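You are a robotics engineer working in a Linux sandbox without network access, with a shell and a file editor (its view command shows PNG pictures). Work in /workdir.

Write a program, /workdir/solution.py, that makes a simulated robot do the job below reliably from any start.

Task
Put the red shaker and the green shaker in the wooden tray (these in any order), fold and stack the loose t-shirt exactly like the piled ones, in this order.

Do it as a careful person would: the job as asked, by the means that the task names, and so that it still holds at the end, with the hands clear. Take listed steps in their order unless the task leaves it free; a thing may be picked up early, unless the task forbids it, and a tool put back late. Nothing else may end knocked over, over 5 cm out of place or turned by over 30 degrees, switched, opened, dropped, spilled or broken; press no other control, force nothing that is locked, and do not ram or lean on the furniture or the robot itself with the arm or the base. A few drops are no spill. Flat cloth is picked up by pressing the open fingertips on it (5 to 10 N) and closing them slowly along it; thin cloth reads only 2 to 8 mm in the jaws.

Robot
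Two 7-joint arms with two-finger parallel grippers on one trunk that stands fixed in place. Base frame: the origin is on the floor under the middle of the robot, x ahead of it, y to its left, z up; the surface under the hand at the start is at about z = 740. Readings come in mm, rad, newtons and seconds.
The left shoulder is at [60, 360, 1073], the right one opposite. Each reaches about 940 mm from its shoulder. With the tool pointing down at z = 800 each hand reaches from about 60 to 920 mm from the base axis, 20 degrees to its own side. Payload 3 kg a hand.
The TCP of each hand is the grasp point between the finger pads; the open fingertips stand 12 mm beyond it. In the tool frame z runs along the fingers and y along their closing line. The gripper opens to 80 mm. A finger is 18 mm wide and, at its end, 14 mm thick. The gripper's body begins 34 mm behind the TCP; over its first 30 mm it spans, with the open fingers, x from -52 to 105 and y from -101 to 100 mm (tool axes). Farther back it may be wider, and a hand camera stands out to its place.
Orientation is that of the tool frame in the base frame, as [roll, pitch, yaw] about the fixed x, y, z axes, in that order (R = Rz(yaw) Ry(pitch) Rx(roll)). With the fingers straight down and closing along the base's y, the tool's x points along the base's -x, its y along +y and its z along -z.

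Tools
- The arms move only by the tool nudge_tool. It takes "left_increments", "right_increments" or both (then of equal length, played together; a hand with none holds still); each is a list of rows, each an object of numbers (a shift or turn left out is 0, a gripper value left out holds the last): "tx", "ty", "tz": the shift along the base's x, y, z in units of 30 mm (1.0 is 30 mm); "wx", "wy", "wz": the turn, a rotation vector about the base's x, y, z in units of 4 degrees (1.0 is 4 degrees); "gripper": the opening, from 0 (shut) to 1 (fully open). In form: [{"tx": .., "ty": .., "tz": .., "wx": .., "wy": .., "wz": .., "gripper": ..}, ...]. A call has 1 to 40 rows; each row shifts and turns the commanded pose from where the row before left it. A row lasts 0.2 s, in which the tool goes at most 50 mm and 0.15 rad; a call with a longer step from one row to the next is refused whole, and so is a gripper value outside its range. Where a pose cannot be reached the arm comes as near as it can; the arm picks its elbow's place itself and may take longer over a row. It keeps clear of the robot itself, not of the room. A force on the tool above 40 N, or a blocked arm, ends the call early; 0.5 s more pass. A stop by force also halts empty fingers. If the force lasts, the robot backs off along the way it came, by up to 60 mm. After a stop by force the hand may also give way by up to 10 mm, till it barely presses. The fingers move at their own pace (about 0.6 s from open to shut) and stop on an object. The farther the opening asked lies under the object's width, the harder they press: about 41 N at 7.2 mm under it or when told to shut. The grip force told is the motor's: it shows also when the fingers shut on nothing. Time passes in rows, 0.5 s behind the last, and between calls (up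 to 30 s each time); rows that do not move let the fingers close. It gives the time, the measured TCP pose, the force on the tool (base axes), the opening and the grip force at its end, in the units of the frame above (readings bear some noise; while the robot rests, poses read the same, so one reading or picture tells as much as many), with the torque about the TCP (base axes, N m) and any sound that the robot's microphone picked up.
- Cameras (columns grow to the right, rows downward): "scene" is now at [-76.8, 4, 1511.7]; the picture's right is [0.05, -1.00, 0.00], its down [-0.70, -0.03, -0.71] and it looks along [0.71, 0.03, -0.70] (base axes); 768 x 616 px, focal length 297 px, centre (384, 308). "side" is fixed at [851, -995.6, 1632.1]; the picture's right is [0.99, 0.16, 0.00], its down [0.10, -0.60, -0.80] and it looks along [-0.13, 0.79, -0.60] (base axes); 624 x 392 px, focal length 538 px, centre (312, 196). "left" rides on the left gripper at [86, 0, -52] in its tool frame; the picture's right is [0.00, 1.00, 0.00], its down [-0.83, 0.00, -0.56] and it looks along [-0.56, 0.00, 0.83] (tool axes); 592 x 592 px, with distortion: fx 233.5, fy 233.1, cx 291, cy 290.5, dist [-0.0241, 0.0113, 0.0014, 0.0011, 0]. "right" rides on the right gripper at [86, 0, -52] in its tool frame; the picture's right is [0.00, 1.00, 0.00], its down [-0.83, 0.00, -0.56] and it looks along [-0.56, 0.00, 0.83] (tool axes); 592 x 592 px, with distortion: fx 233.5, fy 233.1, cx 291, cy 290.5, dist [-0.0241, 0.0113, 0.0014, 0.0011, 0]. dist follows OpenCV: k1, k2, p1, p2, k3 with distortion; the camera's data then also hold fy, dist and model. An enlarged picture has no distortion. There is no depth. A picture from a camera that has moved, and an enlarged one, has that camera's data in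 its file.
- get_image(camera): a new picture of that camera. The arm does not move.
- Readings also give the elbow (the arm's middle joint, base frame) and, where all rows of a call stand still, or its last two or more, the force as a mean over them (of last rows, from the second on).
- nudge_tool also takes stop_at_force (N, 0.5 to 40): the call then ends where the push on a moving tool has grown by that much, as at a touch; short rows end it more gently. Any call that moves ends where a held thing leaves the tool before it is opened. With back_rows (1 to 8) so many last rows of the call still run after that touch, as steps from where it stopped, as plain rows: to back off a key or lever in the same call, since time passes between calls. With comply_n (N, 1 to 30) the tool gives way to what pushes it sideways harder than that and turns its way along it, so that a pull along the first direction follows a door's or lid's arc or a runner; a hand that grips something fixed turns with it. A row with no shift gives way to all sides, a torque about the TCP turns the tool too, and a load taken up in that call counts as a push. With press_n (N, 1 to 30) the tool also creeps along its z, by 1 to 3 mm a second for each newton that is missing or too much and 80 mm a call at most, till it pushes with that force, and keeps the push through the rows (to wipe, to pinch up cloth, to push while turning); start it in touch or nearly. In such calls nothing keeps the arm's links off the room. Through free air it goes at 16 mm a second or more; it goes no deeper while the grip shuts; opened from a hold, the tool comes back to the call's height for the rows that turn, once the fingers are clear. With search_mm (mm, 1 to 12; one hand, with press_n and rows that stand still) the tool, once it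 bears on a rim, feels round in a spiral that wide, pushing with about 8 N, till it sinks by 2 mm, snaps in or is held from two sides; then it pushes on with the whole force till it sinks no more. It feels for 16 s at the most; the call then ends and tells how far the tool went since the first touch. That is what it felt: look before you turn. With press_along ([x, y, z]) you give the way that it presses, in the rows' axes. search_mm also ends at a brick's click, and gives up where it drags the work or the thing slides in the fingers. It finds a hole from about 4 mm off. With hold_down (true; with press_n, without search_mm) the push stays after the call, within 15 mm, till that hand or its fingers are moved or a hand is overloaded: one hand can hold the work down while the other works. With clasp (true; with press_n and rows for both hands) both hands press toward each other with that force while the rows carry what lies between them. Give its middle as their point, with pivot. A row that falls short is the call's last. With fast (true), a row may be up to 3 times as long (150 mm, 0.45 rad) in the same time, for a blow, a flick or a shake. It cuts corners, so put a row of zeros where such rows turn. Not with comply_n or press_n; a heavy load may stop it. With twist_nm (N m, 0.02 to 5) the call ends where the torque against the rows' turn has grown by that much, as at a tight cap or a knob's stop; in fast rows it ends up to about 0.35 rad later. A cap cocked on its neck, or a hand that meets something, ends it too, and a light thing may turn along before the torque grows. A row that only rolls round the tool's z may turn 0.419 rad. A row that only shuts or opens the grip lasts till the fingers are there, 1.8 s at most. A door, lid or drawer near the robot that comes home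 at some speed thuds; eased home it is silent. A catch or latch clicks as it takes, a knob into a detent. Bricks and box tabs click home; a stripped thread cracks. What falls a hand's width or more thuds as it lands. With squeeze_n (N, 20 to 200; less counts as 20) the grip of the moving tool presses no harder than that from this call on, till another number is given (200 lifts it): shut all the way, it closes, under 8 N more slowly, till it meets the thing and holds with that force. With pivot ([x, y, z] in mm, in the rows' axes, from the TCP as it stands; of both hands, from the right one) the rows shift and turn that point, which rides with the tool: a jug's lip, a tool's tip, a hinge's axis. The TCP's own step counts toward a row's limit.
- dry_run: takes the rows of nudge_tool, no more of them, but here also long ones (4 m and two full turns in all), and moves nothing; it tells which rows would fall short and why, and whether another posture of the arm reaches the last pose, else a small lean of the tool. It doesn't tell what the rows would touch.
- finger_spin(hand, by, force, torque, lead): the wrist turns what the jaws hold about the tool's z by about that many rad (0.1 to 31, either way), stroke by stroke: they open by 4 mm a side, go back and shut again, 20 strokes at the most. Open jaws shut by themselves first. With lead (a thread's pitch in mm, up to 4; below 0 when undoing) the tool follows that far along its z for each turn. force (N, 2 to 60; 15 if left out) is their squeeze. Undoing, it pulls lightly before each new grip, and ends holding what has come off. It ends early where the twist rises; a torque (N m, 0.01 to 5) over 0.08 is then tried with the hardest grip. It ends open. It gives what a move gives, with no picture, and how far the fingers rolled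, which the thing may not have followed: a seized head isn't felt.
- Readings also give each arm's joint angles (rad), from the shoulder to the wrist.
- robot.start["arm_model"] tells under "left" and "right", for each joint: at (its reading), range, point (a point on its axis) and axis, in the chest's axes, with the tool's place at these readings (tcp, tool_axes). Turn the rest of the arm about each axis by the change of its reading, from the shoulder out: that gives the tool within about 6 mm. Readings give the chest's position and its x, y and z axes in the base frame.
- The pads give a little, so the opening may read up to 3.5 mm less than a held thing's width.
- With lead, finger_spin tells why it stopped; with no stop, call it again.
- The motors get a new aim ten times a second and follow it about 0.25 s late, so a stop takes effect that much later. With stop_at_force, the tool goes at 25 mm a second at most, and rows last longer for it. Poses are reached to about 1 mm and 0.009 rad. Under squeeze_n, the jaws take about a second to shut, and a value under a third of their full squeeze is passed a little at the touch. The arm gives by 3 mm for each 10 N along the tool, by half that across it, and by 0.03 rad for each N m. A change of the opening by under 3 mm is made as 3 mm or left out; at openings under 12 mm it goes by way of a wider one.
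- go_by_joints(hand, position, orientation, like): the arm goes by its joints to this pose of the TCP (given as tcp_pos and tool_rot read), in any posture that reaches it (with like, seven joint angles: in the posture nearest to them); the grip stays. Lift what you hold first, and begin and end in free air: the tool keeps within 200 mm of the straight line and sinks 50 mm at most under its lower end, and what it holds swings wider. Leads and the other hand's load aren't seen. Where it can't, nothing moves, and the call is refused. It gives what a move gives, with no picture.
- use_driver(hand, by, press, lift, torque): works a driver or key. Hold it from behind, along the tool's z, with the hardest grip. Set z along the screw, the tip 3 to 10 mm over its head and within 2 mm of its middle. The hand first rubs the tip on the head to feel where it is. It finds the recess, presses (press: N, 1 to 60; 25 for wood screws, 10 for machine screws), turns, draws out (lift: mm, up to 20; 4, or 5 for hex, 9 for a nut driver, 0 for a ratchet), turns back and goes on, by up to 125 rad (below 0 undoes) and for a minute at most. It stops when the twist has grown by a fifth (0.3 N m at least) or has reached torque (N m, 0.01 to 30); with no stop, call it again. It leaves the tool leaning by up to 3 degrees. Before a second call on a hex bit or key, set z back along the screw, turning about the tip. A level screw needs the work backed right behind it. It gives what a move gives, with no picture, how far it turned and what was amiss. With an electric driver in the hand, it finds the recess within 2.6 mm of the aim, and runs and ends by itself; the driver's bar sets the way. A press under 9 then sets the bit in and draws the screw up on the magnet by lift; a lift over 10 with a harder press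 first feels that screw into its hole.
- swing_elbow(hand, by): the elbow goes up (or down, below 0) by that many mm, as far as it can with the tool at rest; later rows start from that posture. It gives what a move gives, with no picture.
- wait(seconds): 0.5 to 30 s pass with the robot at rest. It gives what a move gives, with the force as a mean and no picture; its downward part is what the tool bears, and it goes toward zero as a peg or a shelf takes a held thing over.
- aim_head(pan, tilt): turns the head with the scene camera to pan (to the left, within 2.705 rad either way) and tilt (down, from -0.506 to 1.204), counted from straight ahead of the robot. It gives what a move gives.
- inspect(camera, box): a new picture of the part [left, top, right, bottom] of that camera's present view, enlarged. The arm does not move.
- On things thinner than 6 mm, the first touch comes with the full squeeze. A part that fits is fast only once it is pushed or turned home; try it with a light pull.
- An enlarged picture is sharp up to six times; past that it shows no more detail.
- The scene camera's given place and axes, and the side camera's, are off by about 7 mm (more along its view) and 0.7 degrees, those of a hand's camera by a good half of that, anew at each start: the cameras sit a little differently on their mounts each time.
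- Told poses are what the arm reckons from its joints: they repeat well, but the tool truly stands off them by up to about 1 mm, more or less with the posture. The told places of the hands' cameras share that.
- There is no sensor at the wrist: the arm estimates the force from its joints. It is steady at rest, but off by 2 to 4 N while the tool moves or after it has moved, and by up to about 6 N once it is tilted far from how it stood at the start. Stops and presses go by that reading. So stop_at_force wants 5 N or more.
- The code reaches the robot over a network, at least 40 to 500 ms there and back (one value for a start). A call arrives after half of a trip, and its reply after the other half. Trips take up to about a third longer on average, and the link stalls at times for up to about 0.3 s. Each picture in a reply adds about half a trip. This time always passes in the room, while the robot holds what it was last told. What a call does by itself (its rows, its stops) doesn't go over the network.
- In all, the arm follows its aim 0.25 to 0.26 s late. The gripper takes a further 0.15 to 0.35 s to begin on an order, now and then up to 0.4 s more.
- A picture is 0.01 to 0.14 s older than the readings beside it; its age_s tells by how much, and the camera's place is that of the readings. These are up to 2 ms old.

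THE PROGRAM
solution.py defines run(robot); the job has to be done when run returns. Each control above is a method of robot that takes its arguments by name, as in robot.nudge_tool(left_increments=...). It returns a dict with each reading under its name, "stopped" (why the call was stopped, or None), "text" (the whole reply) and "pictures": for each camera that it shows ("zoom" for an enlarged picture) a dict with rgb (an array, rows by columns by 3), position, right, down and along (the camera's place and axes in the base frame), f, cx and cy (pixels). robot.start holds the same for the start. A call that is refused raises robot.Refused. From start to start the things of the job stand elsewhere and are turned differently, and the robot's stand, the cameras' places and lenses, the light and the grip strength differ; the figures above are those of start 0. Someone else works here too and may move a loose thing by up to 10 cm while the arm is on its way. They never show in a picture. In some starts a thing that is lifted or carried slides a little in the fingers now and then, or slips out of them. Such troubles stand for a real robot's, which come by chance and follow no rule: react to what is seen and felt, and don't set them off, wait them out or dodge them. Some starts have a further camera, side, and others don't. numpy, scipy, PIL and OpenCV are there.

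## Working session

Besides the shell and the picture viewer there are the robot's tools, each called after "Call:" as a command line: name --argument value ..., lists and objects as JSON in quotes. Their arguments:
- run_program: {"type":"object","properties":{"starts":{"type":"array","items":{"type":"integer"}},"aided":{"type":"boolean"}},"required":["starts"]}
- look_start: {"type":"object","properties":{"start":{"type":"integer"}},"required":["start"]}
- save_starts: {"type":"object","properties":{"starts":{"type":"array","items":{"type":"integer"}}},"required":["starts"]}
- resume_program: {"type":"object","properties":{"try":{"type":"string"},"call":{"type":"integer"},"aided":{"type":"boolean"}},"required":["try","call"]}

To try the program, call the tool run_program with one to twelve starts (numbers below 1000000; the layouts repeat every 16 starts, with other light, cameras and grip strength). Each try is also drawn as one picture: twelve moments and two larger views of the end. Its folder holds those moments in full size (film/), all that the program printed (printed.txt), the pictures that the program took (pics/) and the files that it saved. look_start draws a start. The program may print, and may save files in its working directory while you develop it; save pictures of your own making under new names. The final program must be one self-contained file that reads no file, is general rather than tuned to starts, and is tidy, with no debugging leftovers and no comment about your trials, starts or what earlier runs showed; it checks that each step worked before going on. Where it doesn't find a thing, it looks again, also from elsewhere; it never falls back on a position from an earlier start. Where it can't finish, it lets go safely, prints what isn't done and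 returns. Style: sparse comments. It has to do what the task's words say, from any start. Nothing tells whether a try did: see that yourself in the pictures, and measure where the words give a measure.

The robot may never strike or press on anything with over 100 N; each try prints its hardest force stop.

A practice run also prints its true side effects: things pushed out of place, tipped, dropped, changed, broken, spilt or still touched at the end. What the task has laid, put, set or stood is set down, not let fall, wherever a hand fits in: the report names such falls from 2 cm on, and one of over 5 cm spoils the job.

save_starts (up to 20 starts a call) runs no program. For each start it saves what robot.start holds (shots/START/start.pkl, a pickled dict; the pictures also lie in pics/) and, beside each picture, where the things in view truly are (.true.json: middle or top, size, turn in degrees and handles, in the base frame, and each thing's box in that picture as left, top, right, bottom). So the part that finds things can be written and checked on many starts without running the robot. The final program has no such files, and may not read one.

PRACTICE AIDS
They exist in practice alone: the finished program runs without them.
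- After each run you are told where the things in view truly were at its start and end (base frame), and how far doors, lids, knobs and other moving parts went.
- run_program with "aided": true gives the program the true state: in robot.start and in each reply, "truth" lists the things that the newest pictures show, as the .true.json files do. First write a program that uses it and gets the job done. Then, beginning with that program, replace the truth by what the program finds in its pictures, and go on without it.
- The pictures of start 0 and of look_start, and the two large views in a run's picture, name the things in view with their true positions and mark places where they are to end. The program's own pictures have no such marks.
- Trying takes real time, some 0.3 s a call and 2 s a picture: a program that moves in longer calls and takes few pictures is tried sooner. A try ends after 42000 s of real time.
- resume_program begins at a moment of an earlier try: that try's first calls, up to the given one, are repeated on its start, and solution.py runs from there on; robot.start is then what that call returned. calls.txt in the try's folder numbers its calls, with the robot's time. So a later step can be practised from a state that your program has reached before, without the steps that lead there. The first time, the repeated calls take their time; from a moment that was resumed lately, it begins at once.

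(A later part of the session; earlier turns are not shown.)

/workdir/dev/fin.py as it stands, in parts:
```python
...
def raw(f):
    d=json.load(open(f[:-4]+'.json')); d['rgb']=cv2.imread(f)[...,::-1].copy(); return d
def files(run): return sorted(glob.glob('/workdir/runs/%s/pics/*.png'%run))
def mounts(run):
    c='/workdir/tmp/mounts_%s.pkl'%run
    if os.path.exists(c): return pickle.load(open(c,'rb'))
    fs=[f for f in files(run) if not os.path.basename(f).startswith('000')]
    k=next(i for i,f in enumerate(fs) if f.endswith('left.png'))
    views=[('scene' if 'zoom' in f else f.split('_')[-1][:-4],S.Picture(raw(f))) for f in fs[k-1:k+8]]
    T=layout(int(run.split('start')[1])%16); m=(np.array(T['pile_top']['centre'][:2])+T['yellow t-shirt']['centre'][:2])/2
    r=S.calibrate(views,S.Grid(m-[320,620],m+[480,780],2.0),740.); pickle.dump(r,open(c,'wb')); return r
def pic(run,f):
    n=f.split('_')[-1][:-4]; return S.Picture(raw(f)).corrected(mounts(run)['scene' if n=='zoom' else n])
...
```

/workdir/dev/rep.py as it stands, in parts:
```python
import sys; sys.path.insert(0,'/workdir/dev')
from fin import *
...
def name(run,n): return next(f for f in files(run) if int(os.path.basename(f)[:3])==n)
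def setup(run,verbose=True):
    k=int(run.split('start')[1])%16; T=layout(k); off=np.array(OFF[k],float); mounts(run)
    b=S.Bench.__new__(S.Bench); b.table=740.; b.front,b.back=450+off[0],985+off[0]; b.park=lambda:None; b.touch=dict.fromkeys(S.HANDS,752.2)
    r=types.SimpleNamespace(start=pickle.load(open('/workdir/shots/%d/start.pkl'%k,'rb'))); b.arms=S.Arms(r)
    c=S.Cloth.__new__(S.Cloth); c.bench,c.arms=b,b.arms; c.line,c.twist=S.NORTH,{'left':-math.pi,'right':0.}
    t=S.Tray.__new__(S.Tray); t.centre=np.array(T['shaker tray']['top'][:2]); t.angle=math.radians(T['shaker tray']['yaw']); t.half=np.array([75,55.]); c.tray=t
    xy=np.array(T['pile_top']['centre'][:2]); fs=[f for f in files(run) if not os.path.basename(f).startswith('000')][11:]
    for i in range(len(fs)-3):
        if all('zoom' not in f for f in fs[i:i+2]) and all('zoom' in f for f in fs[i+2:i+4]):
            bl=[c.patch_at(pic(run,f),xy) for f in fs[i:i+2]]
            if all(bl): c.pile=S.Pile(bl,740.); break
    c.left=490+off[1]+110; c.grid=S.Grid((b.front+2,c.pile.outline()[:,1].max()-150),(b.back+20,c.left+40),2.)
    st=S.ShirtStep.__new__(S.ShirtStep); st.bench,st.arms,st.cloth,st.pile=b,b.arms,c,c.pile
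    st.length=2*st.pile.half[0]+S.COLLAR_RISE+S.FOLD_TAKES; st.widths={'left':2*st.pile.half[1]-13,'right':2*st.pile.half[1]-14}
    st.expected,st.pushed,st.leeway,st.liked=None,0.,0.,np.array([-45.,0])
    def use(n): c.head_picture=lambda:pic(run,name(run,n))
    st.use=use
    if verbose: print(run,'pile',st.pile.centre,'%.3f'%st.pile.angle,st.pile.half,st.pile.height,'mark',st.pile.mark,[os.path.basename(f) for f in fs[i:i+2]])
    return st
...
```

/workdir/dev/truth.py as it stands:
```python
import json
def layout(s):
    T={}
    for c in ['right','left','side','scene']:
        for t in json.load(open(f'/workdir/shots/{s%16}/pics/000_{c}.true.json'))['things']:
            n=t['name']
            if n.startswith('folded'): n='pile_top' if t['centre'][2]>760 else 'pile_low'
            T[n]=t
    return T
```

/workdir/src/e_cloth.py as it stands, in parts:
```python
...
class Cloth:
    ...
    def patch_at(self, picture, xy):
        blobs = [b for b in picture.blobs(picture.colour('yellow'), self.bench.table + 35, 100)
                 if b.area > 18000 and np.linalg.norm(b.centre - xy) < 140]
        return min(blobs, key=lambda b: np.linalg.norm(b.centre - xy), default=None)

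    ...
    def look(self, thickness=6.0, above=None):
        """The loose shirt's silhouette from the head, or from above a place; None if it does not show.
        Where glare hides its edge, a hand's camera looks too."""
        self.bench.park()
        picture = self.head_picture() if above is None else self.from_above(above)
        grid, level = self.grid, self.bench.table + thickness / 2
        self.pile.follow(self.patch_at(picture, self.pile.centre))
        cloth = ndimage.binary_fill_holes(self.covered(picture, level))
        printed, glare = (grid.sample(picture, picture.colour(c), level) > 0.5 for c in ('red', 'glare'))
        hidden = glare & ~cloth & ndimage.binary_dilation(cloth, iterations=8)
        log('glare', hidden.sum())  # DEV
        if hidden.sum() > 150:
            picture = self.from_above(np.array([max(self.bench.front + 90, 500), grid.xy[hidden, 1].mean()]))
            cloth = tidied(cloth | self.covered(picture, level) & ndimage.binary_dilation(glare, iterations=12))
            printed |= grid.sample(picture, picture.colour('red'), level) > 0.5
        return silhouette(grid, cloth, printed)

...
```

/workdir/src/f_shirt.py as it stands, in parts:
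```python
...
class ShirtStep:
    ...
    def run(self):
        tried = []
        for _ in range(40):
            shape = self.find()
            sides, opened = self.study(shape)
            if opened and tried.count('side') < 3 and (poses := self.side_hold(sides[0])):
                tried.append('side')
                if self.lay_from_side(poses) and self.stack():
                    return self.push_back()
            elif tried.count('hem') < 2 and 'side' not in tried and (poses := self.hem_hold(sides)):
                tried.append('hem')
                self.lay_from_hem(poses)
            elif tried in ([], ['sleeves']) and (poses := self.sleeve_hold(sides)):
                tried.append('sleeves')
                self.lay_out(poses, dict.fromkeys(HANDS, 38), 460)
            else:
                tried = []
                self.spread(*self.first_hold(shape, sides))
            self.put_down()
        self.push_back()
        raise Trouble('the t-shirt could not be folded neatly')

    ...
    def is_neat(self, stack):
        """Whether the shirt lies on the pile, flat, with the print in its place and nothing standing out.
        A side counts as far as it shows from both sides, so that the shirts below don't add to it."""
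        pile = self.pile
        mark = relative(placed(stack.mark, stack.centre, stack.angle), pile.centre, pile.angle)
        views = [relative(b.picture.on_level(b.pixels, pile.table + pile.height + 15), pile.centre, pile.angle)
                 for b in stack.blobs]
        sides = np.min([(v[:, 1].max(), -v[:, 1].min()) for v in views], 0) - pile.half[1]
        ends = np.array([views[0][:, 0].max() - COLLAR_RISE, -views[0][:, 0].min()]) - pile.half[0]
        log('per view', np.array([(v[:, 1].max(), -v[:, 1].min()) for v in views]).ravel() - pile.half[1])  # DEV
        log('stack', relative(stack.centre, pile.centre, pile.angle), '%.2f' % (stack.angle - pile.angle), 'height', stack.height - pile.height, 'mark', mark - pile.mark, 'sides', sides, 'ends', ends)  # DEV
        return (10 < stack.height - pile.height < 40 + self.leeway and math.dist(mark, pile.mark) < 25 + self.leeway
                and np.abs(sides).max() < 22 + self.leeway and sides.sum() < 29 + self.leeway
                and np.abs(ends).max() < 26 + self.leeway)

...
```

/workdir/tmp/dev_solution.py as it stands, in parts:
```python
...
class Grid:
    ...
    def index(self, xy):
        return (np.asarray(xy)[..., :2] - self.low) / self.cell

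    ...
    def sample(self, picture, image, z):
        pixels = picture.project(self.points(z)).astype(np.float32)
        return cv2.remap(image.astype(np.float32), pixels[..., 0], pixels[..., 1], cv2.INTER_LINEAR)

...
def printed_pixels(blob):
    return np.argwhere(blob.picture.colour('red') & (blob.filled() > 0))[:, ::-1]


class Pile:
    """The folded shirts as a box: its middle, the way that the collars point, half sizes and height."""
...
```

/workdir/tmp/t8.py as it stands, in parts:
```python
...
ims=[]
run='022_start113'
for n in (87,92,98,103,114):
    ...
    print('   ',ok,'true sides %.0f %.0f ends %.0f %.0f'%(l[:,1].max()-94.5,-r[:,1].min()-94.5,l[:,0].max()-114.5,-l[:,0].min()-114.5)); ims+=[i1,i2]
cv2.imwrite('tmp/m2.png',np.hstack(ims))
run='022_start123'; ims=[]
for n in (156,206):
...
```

```bash
cd /workdir; cat > tmp/t13.py <<'P'
import sys; sys.path.insert(0,'/workdir/dev')
from rep import *
np.set_printoptions(precision=1,suppress=True,linewidth=200)
run='022_start123'; st=setup(run); c=st.cloth; ims=[]
for z,h in ((287,290),(392,395),(530,533),(598,601),(622,625),(646,649),(758,761),(156,None),(192,None),(206,None)):
    st.use(z); out=[]; S.log=lambda *a: a[0]=='glare' and out.append(a[1])
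    hp=pic(run,name(run,z)); c.from_above=lambda xy:(out.append(xy),pic(run,name(run,h)) if h else hp)[1]
    sh=c.look(); c.from_above=lambda xy:hp; sh0=c.look()
    print(z,out[:2],sh0.area,sh.area,len(sh0.printed),len(sh.printed))
    src=pic(run,name(run,h)) if h else hp
    im=np.dstack([c.grid.sample(src,src.rgb[...,k],743) for k in (2,1,0)]).astype(np.uint8).copy()
    for s_,col in ((sh0,(255,0,0)),(sh,(0,0,255))):
        for p in c.grid.index(s_.points): cv2.circle(im,(int(p[1]),int(p[0])),1 if s_ is sh0 else 0,col,-1)
    ims.append(im[::-1,::-1])
cv2.imwrite('tmp/m2.png',np.vstack([np.hstack(ims[i:i+4]) for i in (0,4)]))
run='022_start113'; mounts(run)
T=layout(113%16); xy=np.array(T['pile_top']['centre'][:2]); print(xy,T['pile_top']['yaw'])
fs=[f for f in files(run) if int(os.path.basename(f)[:3])>80]; print([os.path.basename(f) for f in fs])
bl=[(os.path.basename(f),c.patch_at(pic(run,f),xy)) for f in fs if 'zoom' not in f]
for n,b in bl: print(n,b and len(S.printed_pixels(b)))
P=S.Pile([bl[0][1],bl[1][1]],740.); print(P.centre,math.degrees(P.angle),P.half,P.height,P.mark)
P
cat > tmp/t14.py <<'P'
import sys; sys.path.insert(0,'/workdir/dev')
from rep import *
for run in sys.argv[1:]:
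    try: st=setup(run,False); c=st.cloth
    except Exception as e: print(run,'no setup'); continue
    zs=[f for f in files(run) if 'zoom' in f and int(os.path.basename(f)[:3])>90 and raw(f)['f']<900][:7]; out=[]
    S.log=lambda *a: a[0]=='glare' and out.append(int(a[1]))
    for f in zs: hp=pic(run,f); c.head_picture=lambda:hp; c.from_above=lambda xy:hp; c.look()
    print(run,out)
P
(python tmp/t13.py > tmp/o1.txt 2>&1; python dev/fin.py 6 022_start{112,114,115,120,121,127} >> tmp/o1.txt 2>&1) & python tmp/t14.py 022_start{112,114,115,116,118,120,121,125,127,132} 021_start{101,103,104,105,106,108,110} > tmp/o2.txt 2>&1; wait; cat tmp/o1.txt tmp/o2.txt
```

```text
022_start123 pile [ 595.8 -107. ] 0.087 [100.4  89.9] 34.0 mark [-55.6   0.8] ['079_left.png', '084_right.png']
287 [np.int64(251), array([540. , 398.4])] 85912.0 86204.0 404 630
392 [np.int64(256), array([540. , 486.7])] 81220.0 82892.0 0 0
530 [np.int64(69), np.int64(69)] 69492.0 69492.0 0 0
598 [np.int64(201), array([540. , 420.6])] 85364.0 85984.0 366 620
622 [np.int64(479), array([540. , 457.4])] 91276.0 94436.0 0 0
646 [np.int64(3088), array([540. , 343.1])] 96020.0 120280.0 35 53
758 [np.int64(200), array([540. , 368.7])] 87372.0 87960.0 409 618
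156 [np.int64(2528), array([540. , 353.6])] 94172.0 94172.0 0 0
192 [np.int64(1709), array([540. , 409.3])] 97324.0 97324.0 228 228
206 [np.int64(2357), array([540. , 344.4])] 92256.0 92256.0 0 0
[ 606. -208.] -94.0
['083_zoom.png', '087_right.png', '092_right.png', '094_zoom.png', '098_right.png', '103_right.png', '105_zoom.png', '109_right.png', '114_right.png', '116_zoom.png', '120_right.png', '125_right.png', '127_zoom.png']
087_right.png 706
092_right.png 488
098_right.png 586
103_right.png 515
109_right.png 627
114_right.png 541
120_right.png 530
125_right.png 560
[ 603.1 -207.5] -3.840047525970788 [98.8 89.1] 40.0 [-56.1  -0.8]
022_start112 beyond pile: left 5 right -2 collar end -2 fold end -3
022_start114 beyond pile: left 3 right 18 collar end 3 fold end -3
022_start115 beyond pile: left -1 right -1 collar end -1 fold end -7
022_start120 beyond pile: left 1 right 9 collar end 5 fold end -6
022_start121 beyond pile: left 2 right 1 collar end 5 fold end -3
022_start127 beyond pile: left 4 right 7 collar end 11 fold end -8
022_start112 [0, 0, 3, 0, 0, 0, 0]
022_start114 [0, 0, 0, 0, 0, 0, 0]
022_start115 [0, 0, 0, 0, 0, 0]
022_start116 [0, 0, 0, 0, 0, 0, 0]
022_start118 [0, 0, 0, 0, 0, 0, 0]
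022_start120 [1, 0, 1, 0, 2, 0]
022_start121 [0, 3, 0, 0, 0, 1, 0]
022_start125 [0, 0, 0, 0, 0, 0, 0]
022_start127 [0, 0, 0, 0, 0, 0]
022_start132 [0, 0, 0, 0, 0, 0, 0]
021_start101 [9, 1, 0, 0, 6, 0]
021_start103 [1, 1, 0, 0, 1, 0, 0]
021_start104 [3, 6, 93, 3, 7, 5, 35]
021_start105 [53, 71, 1, 0, 256, 7, 0]
021_start106 [46, 8, 0, 3, 0]
021_start108 [12, 0, 0, 0, 0, 0]
021_start110 [1, 0, 0, 0, 0, 0]
```

View /workdir/tmp/m2.png

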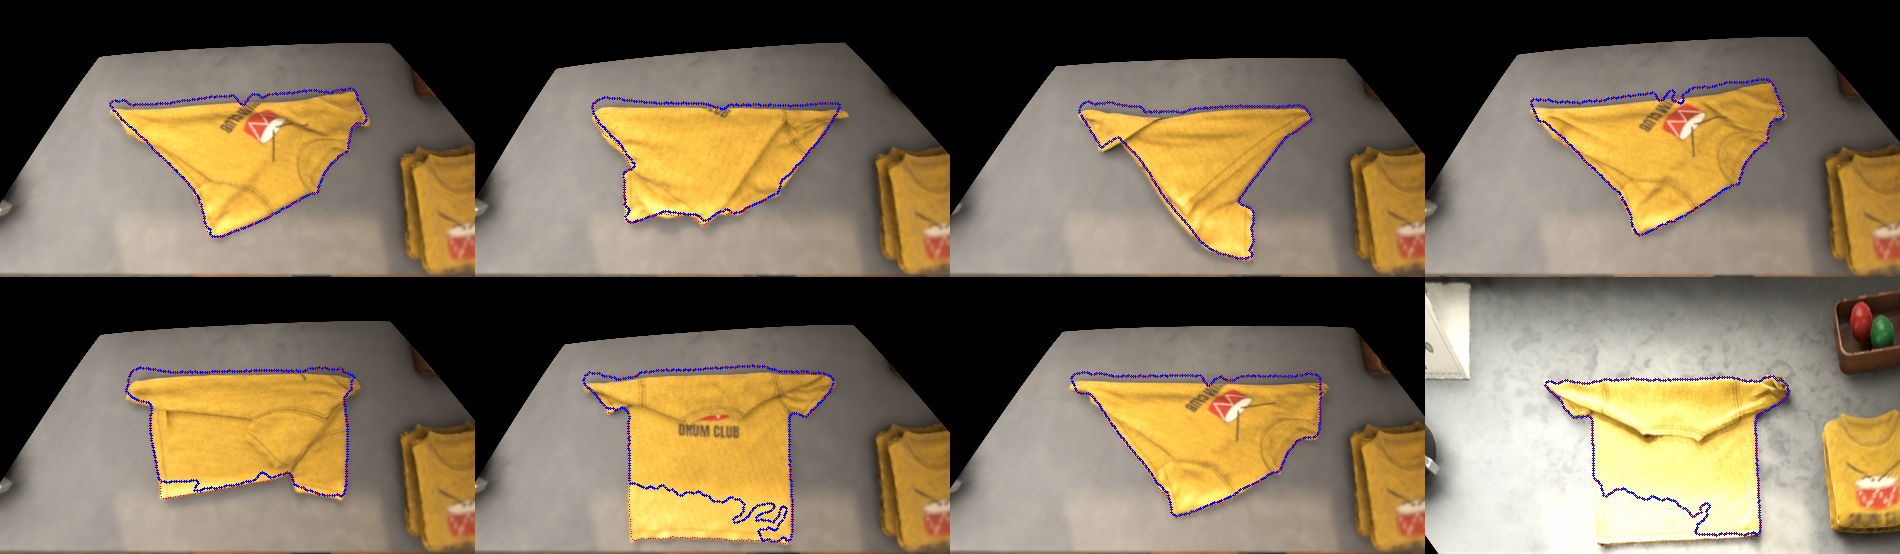

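View /workdir/tmp/m.png

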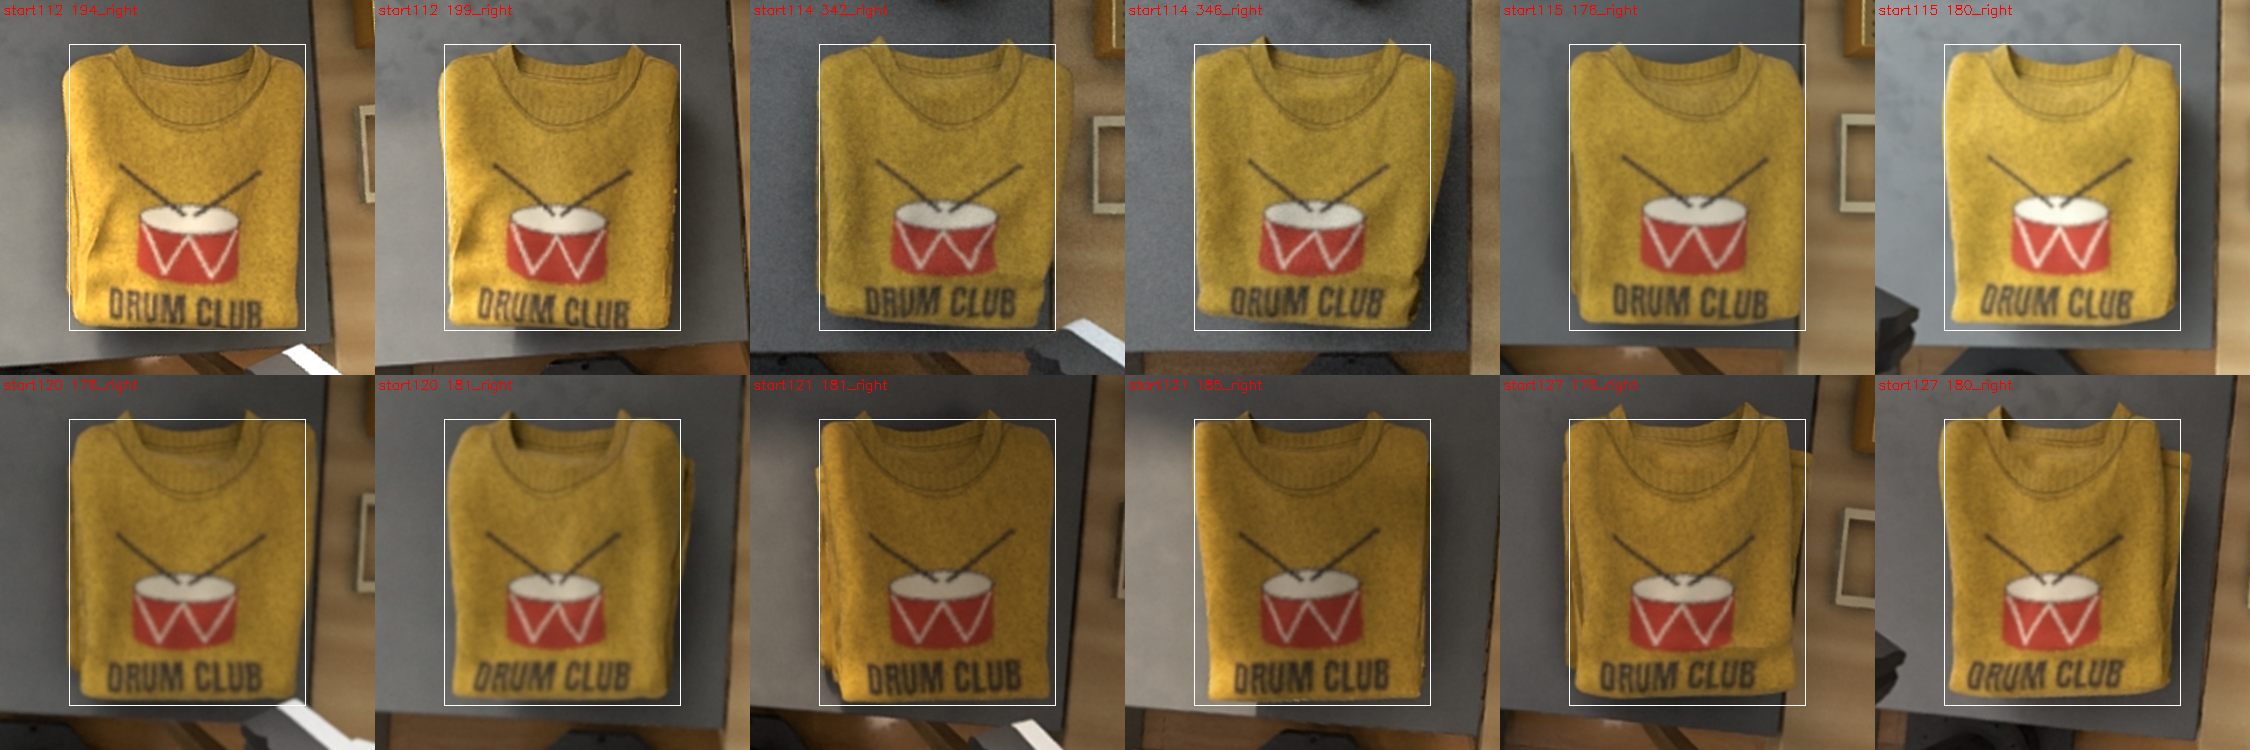

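```bash
cd /workdir; sed -i 's/for _ in range(40):/for _ in range(20):/; s/np.abs(sides).max() < 22 + self.leeway/np.abs(sides).max() < 20 + self.leeway/' src/f_shirt.py; sed -i 's/if hidden.sum() > 150:/if hidden.sum() > 100:/' src/e_cloth.py; dev/build.sh; cp solution.py tmp/dev_solution.py; timeout 200 python dev/mock.py 0 4 2>&1 | tail -8; dev/final.sh; grep -nE "DEV|log\(|pickle|open\(|traceback" solution.py; awk 'length>120' solution.py; python -m pyflakes solution.py 2>&1 | head; wc -l solution.py; diff tmp/final_022.py solution.py; cp solution.py tmp/final_023.py; cp -r src tmp/src_023
```

```text
0 ok t 243 trail spread run om_hem _sides stack pushed 0 ['hem way 0.1 10 55 1.09 460 [ 647.35 -119.36] [598.38 368'] []
4 ok t 275 trail spread run om_hem _sides stack pushed 5 ['hem way 0.1 10 55 1.04 425 [ 578.85 -286.94] [535.77 142'] [{'left near': (0, array([ 340.,  417., 1080.,   -0.,    0.,   -0.]))}]
225:        level = np.log(cv2.GaussianBlur(self.rgb.astype(np.float32), (0, 0), 0.8) + 6)
486:        cost = abs(math.log(size)) * 0.6 + 2 * (1 - blob.solidity) + (1 - on_table)
python3.13: No module named pyflakes
1721 solution.py
226,230c226,232
<         warm, blueless = level[..., 0] - level[..., 1], level[..., 1] - level[..., 2]
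<         grey = (np.hypot(warm, blueless) < 0.22) & (self.rgb.max(2) < 235) & (self.rgb.min(2) > 30)
<         if grey.sum() > 500:
<             warm, blueless = warm - np.median(warm[grey]), blueless - np.median(blueless[grey])
<         self.warm, self.blueless, self.light = warm, blueless, level.mean(2)
---
>         tints = level[..., :2] - level[..., 1:]
>         plain = tints[(self.rgb.max(2) < 235) & (self.rgb.min(2) > 30)]
>         if len(plain) > 500:
>             # All else in the room is warmer than its grey things, whatever the camera's cast.
>             grey = plain[np.linalg.norm(plain - np.percentile(plain, 20, axis=0), axis=1) < 0.22]
>             tints -= np.median(grey, axis=0) if len(grey) > 500 else 0
>         self.warm, self.blueless, self.light = tints[..., 0], tints[..., 1], level.mean(2)
252,253c254,255
<             glare = np.interp(self.rgb[..., 1], [190, 215, 238, 250], [0.33, 0.22, 0.2, 0.09])
<             return (b - a > glare) & (a > -0.1 - 0.2 * clipped) & (self.rgb[..., 2] < 228)
---
>             least = np.interp(self.rgb[..., 1], [190, 215, 238, 250], [0.33, 0.22, 0.2, 0.09])
>             return (b - a > least) & (a > -0.1 - 0.2 * clipped) & (self.rgb[..., 2] < 228)
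255a258,259
>         if name == 'glare':
>             return (self.rgb[..., 1] > 244) & (self.rgb[..., 2] > 205)
1147c1151,1152
<         """The loose shirt's silhouette from the head, or from above a place; None if it does not show."""
---
>         """The loose shirt's silhouette from the head, or from above a place; None if it does not show.
>         Where glare hides its edge, a hand's camera looks too."""
1150c1155
<         level = self.bench.table + thickness / 2
---
>         grid, level = self.grid, self.bench.table + thickness / 2
1152,1153c1157,1164
<         printed = self.grid.sample(picture, picture.colour('red'), level) > 0.5
<         return silhouette(self.grid, self.covered(picture, level), printed)
---
>         cloth = ndimage.binary_fill_holes(self.covered(picture, level))
>         printed, glare = (grid.sample(picture, picture.colour(c), level) > 0.5 for c in ('red', 'glare'))
>         hidden = glare & ~cloth & ndimage.binary_dilation(cloth, iterations=8)
>         if hidden.sum() > 100:
>             picture = self.from_above(np.array([max(self.bench.front + 90, 500), grid.xy[hidden, 1].mean()]))
>             cloth = tidied(cloth | self.covered(picture, level) & ndimage.binary_dilation(glare, iterations=12))
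>             printed |= grid.sample(picture, picture.colour('red'), level) > 0.5
>         return silhouette(grid, cloth, printed)
1345c1356
<         for _ in range(40):
---
>         for _ in range(20):
1668c1679
<         Each side is measured in the picture taken straight above it."""
---
>         A side counts as far as it shows from both sides, so that the shirts below don't add to it."""
1671,1674c1682,1685
<         left, right = (relative(b.picture.on_level(b.pixels, pile.table + pile.height + 15), pile.centre, pile.angle)
<                        for b in stack.blobs)
<         sides = np.array([left[:, 1].max(), -right[:, 1].min()]) - pile.half[1]
<         ends = np.array([left[:, 0].max() - COLLAR_RISE, -left[:, 0].min()]) - pile.half[0]
---
>         views = [relative(b.picture.on_level(b.pixels, pile.table + pile.height + 15), pile.centre, pile.angle)
>                  for b in stack.blobs]
>         sides = np.min([(v[:, 1].max(), -v[:, 1].min()) for v in views], 0) - pile.half[1]
>         ends = np.array([views[0][:, 0].max() - COLLAR_RISE, -views[0][:, 0].min()]) - pile.half[0]
1676c1687,1688
<                 and np.abs(sides).max() < 21 + self.leeway and max(sides.sum(), *np.abs(ends)) < 26 + self.leeway)
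---
>                 and np.abs(sides).max() < 20 + self.leeway and sides.sum() < 29 + self.leeway
>                 and np.abs(ends).max() < 26 + self.leeway)
```

Call:
run_program --starts '[123,113,205,206,207,208,209,210,211,212,213,214]'

```text
start 123: the program ran to its end; ended at 1495 s after 519 calls; force stops 0; side effects: none; picture: runs/025_start123/film.png
truly, at the start (base frame, mm): red shaker middle [626.0, 65.0, 760.0], turned 14.0 degrees; shaker tray top [872.0, -105.0, 745.0], turned -80.0 degrees; green shaker middle [570.0, 212.0, 760.0], turned 118.0 degrees; yellow t-shirt middle [762.0, 241.0, 766.0], its own corners (two of the hem, then the upper outer ends) [[778.0, 232.0, 741.0], [754.0, 294.0, 741.0], [737.0, 333.0, 745.0], [815.0, 158.0, 741.0]], the middle of its top edge [779.0, 355.0, 741.0], 24% lying open; folded yellow t-shirt middle [599.0, -105.0, 771.0], turned -85.0 degrees; folded yellow t-shirt middle [611.0, -97.0, 750.0], turned -87.0 degrees; pickup ring middle [625.0, -285.0, 744.0], turned -90.0 degrees; pickup ring middle [625.0, -370.0, 744.0], turned -90.0 degrees; gold pickup middle [760.0, -285.0, 752.0], turned -90.0 degrees
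truly, at the end (base frame, mm): red shaker middle [890.0, -88.0, 764.0], turned -64.0 degrees; shaker tray top [872.0, -105.0, 745.0], turned -80.0 degrees; green shaker middle [867.0, -131.0, 764.0], turned -59.0 degrees; yellow t-shirt middle [593.0, -112.0, 795.0], its own corners (two of the hem, then the upper outer ends) [[676.0, -62.0, 790.0], [692.0, -148.0, 787.0], [661.0, -112.0, 789.0], [640.0, -170.0, 798.0]], the middle of its top edge [705.0, -102.0, 783.0], 27% lying open; tension nut middle [599.0, 749.0, 818.0], turned -90.0 degrees

start 113: the program ran to its end; ended at 452 s after 160 calls; force stops 0; side effects: none; picture: runs/025_start113/film.png
truly, at the start (base frame, mm): red shaker middle [569.0, 73.0, 760.0], turned 99.0 degrees; shaker tray top [903.0, -240.0, 745.0], turned -122.0 degrees; green shaker middle [706.0, -42.0, 760.0], turned 140.0 degrees; yellow t-shirt middle [653.0, 183.0, 766.0], its own corners (two of the hem, then the upper outer ends) [[668.0, 172.0, 741.0], [650.0, 236.0, 741.0], [638.0, 277.0, 745.0], [699.0, 95.0, 741.0]], the middle of its top edge [681.0, 294.0, 741.0], 24% lying open; folded yellow t-shirt middle [606.0, -208.0, 771.0], turned -94.0 degrees; folded yellow t-shirt middle [616.0, -209.0, 750.0], turned -96.0 degrees; pickup ring middle [625.0, -435.0, 744.0], turned -90.0 degrees; gold pickup middle [760.0, -435.0, 752.0], turned -90.0 degrees; wooden tray middle [903.0, -240.0, 757.0], turned -122.0 degrees; tension nut middle [599.0, 599.0, 818.0], turned -90.0 degrees
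truly, at the end (base frame, mm): red shaker middle [897.0, -256.0, 764.0], turned -55.0 degrees; shaker tray top [903.0, -240.0, 745.0], turned -122.0 degrees; green shaker middle [924.0, -213.0, 764.0], turned 110.0 degrees; yellow t-shirt middle [604.0, -209.0, 794.0], its own corners (two of the hem, then the upper outer ends) [[694.0, -169.0, 790.0], [698.0, -259.0, 788.0], [668.0, -224.0, 786.0], [640.0, -256.0, 804.0]], the middle of its top edge [716.0, -205.0, 783.0], 28% lying open; tension nut middle [599.0, 599.0, 818.0], turned -90.0 degrees
truly, parts that move: second window handle turns from 0 (shut) to 90 (open) degrees: 0 at the start, 0 to 0 on the way, 0 at the end

start 205: the program ran to its end; ended at 1345 s after 444 calls; force stops 0; side effects: none; picture: runs/025_start205/film.png
truly, at the start (base frame, mm): red shaker middle [475.0, -177.0, 760.0], turned 157.0 degrees; shaker tray top [761.0, -417.0, 745.0], turned -113.0 degrees; green shaker middle [648.0, -272.0, 760.0], turned -179.0 degrees; yellow t-shirt middle [596.0, -41.0, 766.0], its own corners (two of the hem, then the upper outer ends) [[612.0, -49.0, 741.0], [585.0, 12.0, 741.0], [567.0, 50.0, 745.0], [654.0, -120.0, 741.0]], the middle of its top edge [607.0, 74.0, 741.0], 24% lying open; folded yellow t-shirt middle [499.0, -447.0, 771.0], turned -94.0 degrees; folded yellow t-shirt middle [509.0, -448.0, 750.0], turned -97.0 degrees; pickup ring middle [525.0, -635.0, 744.0], turned -90.0 degrees; gold pickup middle [660.0, -635.0, 752.0], turned -90.0 degrees; pickup ring middle [525.0, -720.0, 744.0], turned -90.0 degrees; tension nut middle [499.0, 399.0, 818.0], turned -90.0 degrees; wooden tray middle [761.0, -417.0, 757.0], turned -113.0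 degrees; second window handle middle [978.0, 357.0, 1277.0], turned to 0.0 degrees (shut 0.0, open 90.0)
truly, at the end (base frame, mm): red shaker middle [740.0, -441.0, 764.0], turned 148.0 degrees; shaker tray top [761.0, -417.0, 745.0], turned -113.0 degrees; green shaker middle [763.0, -386.0, 764.0], turned 155.0 degrees; yellow t-shirt middle [402.0, 486.0, 741.0], its own corners (two of the hem, then the upper outer ends) [[352.0, 374.0, 750.0], [553.0, 366.0, 761.0], [485.0, 593.0, 744.0], [383.0, 491.0, 583.0]], the middle of its top edge [339.0, 613.0, 704.0], 32% lying open; tension nut middle [499.0, 399.0, 818.0], turned -90.0 degrees; drum hoop middle [560.0, 485.0, 806.0], turned -90.0 degrees; mesh head middle [549.0, 485.0, 800.0], turned -90.0 degrees; scrap tray middle [474.0, 685.0, 755.0], turned -90.0 degrees; folded yellow t-shirt middle [498.0, -425.0, 771.0], turned -92.0 degrees; pickup ring middle [525.0, -635.0, 744.0], turned -90.0 degrees; pickup ring middle [525.0, -720.0, 744.0], turned -90.0 degrees; folded yellow t-shirt middle [508.0, -426.0, 750.0], turned -94.0 degrees
truly, parts that move: second window handle turns from 0 (shut) to 90 (open) degrees: 0 at the start, 0 to 0 on the way, 0 at the end
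Stopped: the t-shirt is out of reach
Not done: the t-shirt is not folded and stacked.

start 206: the program ran to its end; ended at 358 s after 147 calls; force stops 0; side effects: none; picture: runs/025_start206/film.png
truly, at the start (base frame, mm): red shaker middle [702.0, 29.0, 760.0], turned -20.0 degrees; shaker tray top [846.0, -101.0, 745.0], turned -73.0 degrees; green shaker middle [514.0, 107.0, 760.0], turned -120.0 degrees; yellow t-shirt middle [656.0, 220.0, 766.0], its own corners (two of the hem, then the upper outer ends) [[674.0, 213.0, 741.0], [640.0, 271.0, 741.0], [618.0, 307.0, 745.0], [722.0, 147.0, 741.0]], the middle of its top edge [656.0, 335.0, 741.0], 24% lying open; folded yellow t-shirt middle [606.0, -137.0, 771.0], turned -95.0 degrees; folded yellow t-shirt middle [616.0, -139.0, 750.0], turned -97.0 degrees; pickup ring middle [625.0, -335.0, 744.0], turned -90.0 degrees; gold pickup middle [760.0, -335.0, 752.0], turned -90.0 degrees; pickup ring middle [625.0, -420.0, 744.0], turned -90.0 degrees; black pickup middle [760.0, -420.0, 752.0], turned -90.0 degrees; wooden tray middle [846.0, -101.0, 757.0], turned -73.0 degrees
truly, at the end (base frame, mm): red shaker middle [858.0, -70.0, 764.0], turned 90.0 degrees; shaker tray top [846.0, -101.0, 745.0], turned -73.0 degrees; green shaker middle [840.0, -123.0, 764.0], turned -68.0 degrees; yellow t-shirt middle [602.0, -135.0, 794.0], its own corners (two of the hem, then the upper outer ends) [[711.0, -95.0, 790.0], [701.0, -191.0, 788.0], [652.0, -121.0, 787.0], [644.0, -191.0, 799.0]], the middle of its top edge [712.0, -147.0, 785.0], 27% lying open; tension nut middle [599.0, 699.0, 818.0], turned -90.0 degrees

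start 207: the program ran to its end; ended at 384 s after 149 calls; force stops 0; side effects: none; picture: runs/025_start207/film.png
truly, at the start (base frame, mm): red shaker middle [491.0, -185.0, 760.0], turned -65.0 degrees; shaker tray top [801.0, -275.0, 745.0], turned -95.0 degrees; green shaker middle [412.0, -153.0, 760.0], turned 4.0 degrees; yellow t-shirt middle [540.0, 32.0, 766.0], its own corners (two of the hem, then the upper outer ends) [[558.0, 26.0, 741.0], [521.0, 82.0, 741.0], [497.0, 116.0, 745.0], [610.0, -38.0, 741.0]], the middle of its top edge [533.0, 146.0, 741.0], 24% lying open; folded yellow t-shirt middle [451.0, -403.0, 771.0], turned -84.0 degrees; folded yellow t-shirt middle [463.0, -394.0, 750.0], turned -87.0 degrees; pickup ring middle [475.0, -585.0, 744.0], turned -90.0 degrees; gold pickup middle [610.0, -585.0, 752.0], turned -90.0 degrees; pickup ring middle [475.0, -670.0, 744.0], turned -90.0 degrees; wooden tray middle [801.0, -275.0, 757.0], turned -95.0 degrees
truly, at the end (base frame, mm): red shaker middle [793.0, -245.0, 764.0], turned 70.0 degrees; shaker tray top [800.0, -276.0, 745.0], turned -96.0 degrees; green shaker middle [784.0, -300.0, 764.0], turned 68.0 degrees; yellow t-shirt middle [447.0, -403.0, 795.0], its own corners (two of the hem, then the upper outer ends) [[531.0, -354.0, 789.0], [554.0, -456.0, 789.0], [492.0, -406.0, 790.0], [510.0, -449.0, 802.0]], the middle of its top edge [562.0, -390.0, 783.0], 28% lying open; tension nut middle [449.0, 449.0, 818.0], turned -90.0 degrees; drum hoop middle [510.0, 535.0, 806.0], turned -90.0 degrees; mesh head middle [499.0, 535.0, 800.0], turned -90.0 degrees; pickup ring middle [475.0, -585.0, 744.0], turned -90.0 degrees; scrap tray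 middle [424.0, 735.0, 755.0], turned -90.0 degrees; pickup ring middle [475.0, -670.0, 744.0], turned -90.0 degrees; folded yellow t-shirt middle [451.0, -403.0, 771.0], turned -84.0 degrees; folded yellow t-shirt middle [463.0, -394.0, 750.0], turned -87.0 degrees
truly, parts that move: second window handle turns from 0 (shut) to 90 (open) degrees: 0 at the start, 0 to 0 on the way, 0 at the end

start 208: the program ran to its end; ended at 1023 s after 392 calls; force stops 0; side effects: none; picture: runs/025_start208/film.png
truly, at the start (base frame, mm): red shaker middle [539.0, -12.0, 760.0], turned 141.0 degrees; shaker tray top [905.0, -132.0, 745.0], turned -62.0 degrees; green shaker middle [770.0, -20.0, 760.0], turned 61.0 degrees; yellow t-shirt middle [730.0, 176.0, 766.0], its own corners (two of the hem, then the upper outer ends) [[747.0, 167.0, 741.0], [721.0, 229.0, 741.0], [704.0, 268.0, 745.0], [786.0, 95.0, 741.0]], the middle of its top edge [745.0, 290.0, 741.0], 24% lying open; folded yellow t-shirt middle [599.0, -230.0, 771.0], turned -94.0 degrees; folded yellow t-shirt middle [609.0, -231.0, 750.0], turned -97.0 degrees; tension nut middle [599.0, 599.0, 818.0], turned -90.0 degrees; pickup ring middle [625.0, -435.0, 744.0], turned -90.0 degrees
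truly, at the end (base frame, mm): red shaker middle [904.0, -156.0, 764.0], turned -86.0 degrees; shaker tray top [908.0, -131.0, 745.0], turned -63.0 degrees; green shaker middle [920.0, -109.0, 764.0], turned -102.0 degrees; yellow t-shirt middle [594.0, -224.0, 794.0], its own corners (two of the hem, then the upper outer ends) [[688.0, -190.0, 785.0], [692.0, -274.0, 789.0], [644.0, -224.0, 786.0], [633.0, -290.0, 798.0]], the middle of its top edge [707.0, -231.0, 783.0], 27% lying open; tension nut middle [599.0, 599.0, 818.0], turned -90.0 degrees
truly, parts that move: second window handle turns from 0 (shut) to 90 (open) degrees: 0 at the start, 0 to 0 on the way, 0 at the end

start 209: the program ran to its end; ended at 391 s after 148 calls; force stops 0; side effects: none; picture: runs/025_start209/film.png
truly, at the start (base frame, mm): red shaker middle [569.0, 72.0, 760.0], turned 99.0 degrees; shaker tray top [903.0, -240.0, 745.0], turned -122.0 degrees; green shaker middle [706.0, -42.0, 760.0], turned 140.0 degrees; yellow t-shirt middle [653.0, 183.0, 766.0], its own corners (two of the hem, then the upper outer ends) [[668.0, 172.0, 741.0], [650.0, 236.0, 741.0], [638.0, 276.0, 745.0], [699.0, 95.0, 741.0]], the middle of its top edge [681.0, 294.0, 741.0], 24% lying open; folded yellow t-shirt middle [606.0, -209.0, 771.0], turned -94.0 degrees; folded yellow t-shirt middle [616.0, -209.0, 750.0], turned -96.0 degrees; pickup ring middle [625.0, -435.0, 744.0], turned -90.0 degrees; tension nut middle [599.0, 598.0, 818.0], turned -90.0 degrees
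truly, at the end (base frame, mm): red shaker middle [897.0, -259.0, 764.0], turned -70.0 degrees; shaker tray top [903.0, -240.0, 745.0], turned -122.0 degrees; green shaker middle [928.0, -214.0, 764.0], turned 100.0 degrees; yellow t-shirt middle [605.0, -214.0, 794.0], its own corners (two of the hem, then the upper outer ends) [[699.0, -180.0, 788.0], [698.0, -254.0, 791.0], [673.0, -195.0, 789.0], [665.0, -253.0, 803.0]], the middle of its top edge [715.0, -226.0, 784.0], 28% lying open; tension nut middle [599.0, 598.0, 818.0], turned -90.0 degrees
truly, parts that move: second window handle turns from 0 (shut) to 90 (open) degrees: 0 at the start, 0 to 0 on the way, 0 at the end

start 210: the program ran to its end; ended at 627 s after 224 calls; force stops 0; side effects: none; picture: runs/025_start210/film.png
truly, at the start (base frame, mm): red shaker middle [563.0, 45.0, 760.0], turned -14.0 degrees; shaker tray top [855.0, -146.0, 745.0], turned -122.0 degrees; green shaker middle [845.0, 221.0, 760.0], turned 94.0 degrees; yellow t-shirt middle [656.0, 278.0, 766.0], its own corners (two of the hem, then the upper outer ends) [[674.0, 275.0, 741.0], [632.0, 326.0, 741.0], [604.0, 358.0, 745.0], [733.0, 216.0, 741.0]], the middle of its top edge [637.0, 392.0, 741.0], 24% lying open; folded yellow t-shirt middle [600.0, -149.0, 771.0], turned -90.0 degrees; folded yellow t-shirt middle [610.0, -147.0, 750.0], turned -93.0 degrees; pickup ring middle [625.0, -335.0, 744.0], turned -90.0 degrees; gold pickup middle [760.0, -335.0, 752.0], turned -90.0 degrees; pickup ring middle [625.0, -420.0, 744.0], turned -90.0 degrees; wooden tray middle [855.0, -146.0, 757.0], turned -122.0 degrees; black pickup middle [760.0, -420.0, 752.0], turned -90.0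 degrees
truly, at the end (base frame, mm): red shaker middle [878.0, -122.0, 764.0], turned -48.0 degrees; shaker tray top [855.0, -146.0, 745.0], turned -122.0 degrees; green shaker middle [834.0, -174.0, 764.0], turned 134.0 degrees; yellow t-shirt middle [593.0, -154.0, 795.0], its own corners (two of the hem, then the upper outer ends) [[698.0, -126.0, 794.0], [684.0, -205.0, 791.0], [657.0, -129.0, 800.0], [640.0, -208.0, 795.0]], the middle of its top edge [703.0, -151.0, 786.0], 28% lying open; tension nut middle [599.0, 698.0, 818.0], turned -90.0 degrees

start 211: the program ran to its end; ended at 335 s after 146 calls; force stops 0; side effects: none; picture: runs/025_start211/film.png
truly, at the start (base frame, mm): red shaker middle [497.0, -142.0, 760.0], turned 154.0 degrees; shaker tray top [827.0, -291.0, 745.0], turned -76.0 degrees; green shaker middle [594.0, -185.0, 760.0], turned 96.0 degrees; yellow t-shirt middle [594.0, -24.0, 766.0], its own corners (two of the hem, then the upper outer ends) [[611.0, -33.0, 741.0], [582.0, 28.0, 741.0], [563.0, 65.0, 745.0], [653.0, -103.0, 741.0]], the middle of its top edge [603.0, 90.0, 741.0], 24% lying open; folded yellow t-shirt middle [546.0, -404.0, 771.0], turned -89.0 degrees; folded yellow t-shirt middle [556.0, -400.0, 750.0], turned -91.0 degrees; pickup ring middle [575.0, -585.0, 744.0], turned -90.0 degrees; wooden tray middle [827.0, -291.0, 757.0], turned -76.0 degrees; gold pickup middle [710.0, -585.0, 752.0], turned -90.0 degrees; pickup ring middle [575.0, -670.0, 744.0], turned -90.0 degrees
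truly, at the end (base frame, mm): red shaker middle [808.0, -251.0, 764.0], turned 156.0 degrees; shaker tray top [827.0, -291.0, 745.0], turned -76.0 degrees; green shaker middle [846.0, -300.0, 764.0], turned 87.0 degrees; yellow t-shirt middle [542.0, -403.0, 795.0], its own corners (two of the hem, then the upper outer ends) [[621.0, -360.0, 788.0], [638.0, -438.0, 786.0], [579.0, -390.0, 794.0], [595.0, -438.0, 799.0]], the middle of its top edge [659.0, -395.0, 783.0], 28% lying open; tension nut middle [549.0, 449.0, 818.0], turned -90.0 degrees; drum hoop middle [610.0, 535.0, 806.0], turned -90.0 degrees; mesh head middle [599.0, 535.0, 800.0], turned -90.0 degrees; scrap tray middle [524.0, 735.0, 755.0], turned -90.0 degrees; pickup ring middle [575.0, -585.0, 744.0], turned -90.0 degrees
truly, parts that move: second window handle turns from 0 (shut) to 90 (open) degrees: 0 at the start, 0 to 0 on the way, 0 at the end

start 212: the program ran to its end; ended at 1192 s after 470 calls; force stops 0; side effects: none; picture: runs/025_start212/film.png
truly, at the start (base frame, mm): red shaker middle [440.0, -248.0, 760.0], turned 49.0 degrees; shaker tray top [828.0, -458.0, 745.0], turned -97.0 degrees; green shaker middle [636.0, -346.0, 760.0], turned 76.0 degrees; yellow t-shirt middle [580.0, -176.0, 766.0], its own corners (two of the hem, then the upper outer ends) [[599.0, -180.0, 741.0], [555.0, -129.0, 741.0], [527.0, -98.0, 745.0], [659.0, -236.0, 741.0]], the middle of its top edge [558.0, -64.0, 741.0], 24% lying open; folded yellow t-shirt middle [506.0, -555.0, 771.0], turned -90.0 degrees; folded yellow t-shirt middle [516.0, -552.0, 750.0], turned -92.0 degrees; pickup ring middle [525.0, -735.0, 744.0], turned -90.0 degrees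; tension nut middle [499.0, 298.0, 818.0], turned -90.0 degrees; gold pickup middle [660.0, -735.0, 752.0], turned -90.0 degrees
truly, at the end (base frame, mm): red shaker middle [810.0, -424.0, 764.0], turned 69.0 degrees; shaker tray top [827.0, -458.0, 745.0], turned -97.0 degrees; green shaker middle [842.0, -470.0, 764.0], turned 61.0 degrees; yellow t-shirt middle [653.0, -83.0, 747.0], its own corners (two of the hem, then the upper outer ends) [[672.0, -344.0, 754.0], [552.0, -238.0, 742.0], [553.0, 91.0, 749.0], [504.0, -57.0, 747.0]], the middle of its top edge [720.0, 89.0, 762.0], 54% lying open; folded yellow t-shirt middle [506.0, -555.0, 771.0], turned -90.0 degrees; scrap tray middle [474.0, 585.0, 755.0], turned -90.0 degrees; folded yellow t-shirt middle [516.0, -552.0, 750.0], turned -92.0 degrees; drum hoop middle [560.0, 385.0, 806.0], turned -90.0 degrees; pickup ring middle [525.0, -735.0, 744.0], turned -90.0 degrees; mesh head middle [549.0, 385.0, 800.0], turned -90.0 degrees
truly, parts that move: second window handle turns from 0 (shut) to 90 (open) degrees: 0 at the start, 0 to 0 on the way, 0 at the end
Stopped: the t-shirt could not be folded neatly
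Not done: the t-shirt is not folded and stacked.

start 213: the program ran to its end; ended at 382 s after 148 calls; force stops 0; side effects: none; picture: runs/025_start213/film.png
truly, at the start (base frame, mm): red shaker middle [553.0, 179.0, 760.0], turned 110.0 degrees; shaker tray top [850.0, -93.0, 745.0], turned -96.0 degrees; green shaker middle [665.0, 40.0, 760.0], turned -125.0 degrees; yellow t-shirt middle [692.0, 272.0, 766.0], its own corners (two of the hem, then the upper outer ends) [[707.0, 261.0, 741.0], [689.0, 325.0, 741.0], [678.0, 365.0, 745.0], [737.0, 183.0, 741.0]], the middle of its top edge [721.0, 383.0, 741.0], 24% lying open; folded yellow t-shirt middle [599.0, -139.0, 771.0], turned -90.0 degrees; folded yellow t-shirt middle [609.0, -136.0, 750.0], turned -93.0 degrees; wooden tray middle [850.0, -93.0, 757.0], turned -96.0 degrees; pickup ring middle [625.0, -335.0, 744.0], turned -90.0 degrees; gold pickup middle [760.0, -335.0, 752.0], turned -90.0 degrees; pickup ring middle [625.0, -420.0, 744.0], turned -90.0 degrees; black pickup middle [760.0, -420.0, 752.0], turned -90.0 degrees
truly, at the end (base frame, mm): red shaker middle [857.0, -70.0, 764.0], turned -38.0 degrees; shaker tray top [850.0, -93.0, 745.0], turned -96.0 degrees; green shaker middle [837.0, -126.0, 764.0], turned 169.0 degrees; yellow t-shirt middle [596.0, -146.0, 795.0], its own corners (two of the hem, then the upper outer ends) [[699.0, -113.0, 795.0], [698.0, -196.0, 792.0], [653.0, -133.0, 790.0], [643.0, -193.0, 801.0]], the middle of its top edge [707.0, -150.0, 791.0], 27% lying open; tension nut middle [599.0, 698.0, 818.0], turned -90.0 degrees

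start 214: the program ran to its end; ended at 418 s after 170 calls; force stops 0; side effects: none; picture: runs/025_start214/film.png
truly, at the start (base frame, mm): red shaker middle [771.0, 68.0, 760.0], turned 60.0 degrees; shaker tray top [897.0, -81.0, 745.0], turned -123.0 degrees; green shaker middle [571.0, 43.0, 760.0], turned 69.0 degrees; yellow t-shirt middle [722.0, 197.0, 766.0], its own corners (two of the hem, then the upper outer ends) [[740.0, 190.0, 741.0], [706.0, 248.0, 741.0], [684.0, 284.0, 745.0], [788.0, 123.0, 741.0]], the middle of its top edge [722.0, 312.0, 741.0], 24% lying open; folded yellow t-shirt middle [599.0, -158.0, 771.0], turned -85.0 degrees; folded yellow t-shirt middle [611.0, -151.0, 750.0], turned -88.0 degrees; pickup ring middle [625.0, -335.0, 744.0], turned -90.0 degrees; gold pickup middle [760.0, -335.0, 752.0], turned -90.0 degrees; pickup ring middle [625.0, -420.0, 744.0], turned -90.0 degrees; black pickup middle [760.0, -420.0, 752.0], turned -90.0 degrees; wooden tray middle [897.0, -81.0, 757.0], turned -123.0 degrees
truly, at the end (base frame, mm): red shaker middle [925.0, -104.0, 764.0], turned 126.0 degrees; shaker tray top [902.0, -84.0, 745.0], turned -123.0 degrees; green shaker middle [880.0, -85.0, 764.0], turned 109.0 degrees; yellow t-shirt middle [594.0, -157.0, 794.0], its own corners (two of the hem, then the upper outer ends) [[683.0, -102.0, 788.0], [692.0, -183.0, 786.0], [653.0, -154.0, 788.0], [643.0, -201.0, 804.0]], the middle of its top edge [709.0, -142.0, 783.0], 28% lying open; tension nut middle [599.0, 698.0, 818.0], turned -90.0 degrees
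```

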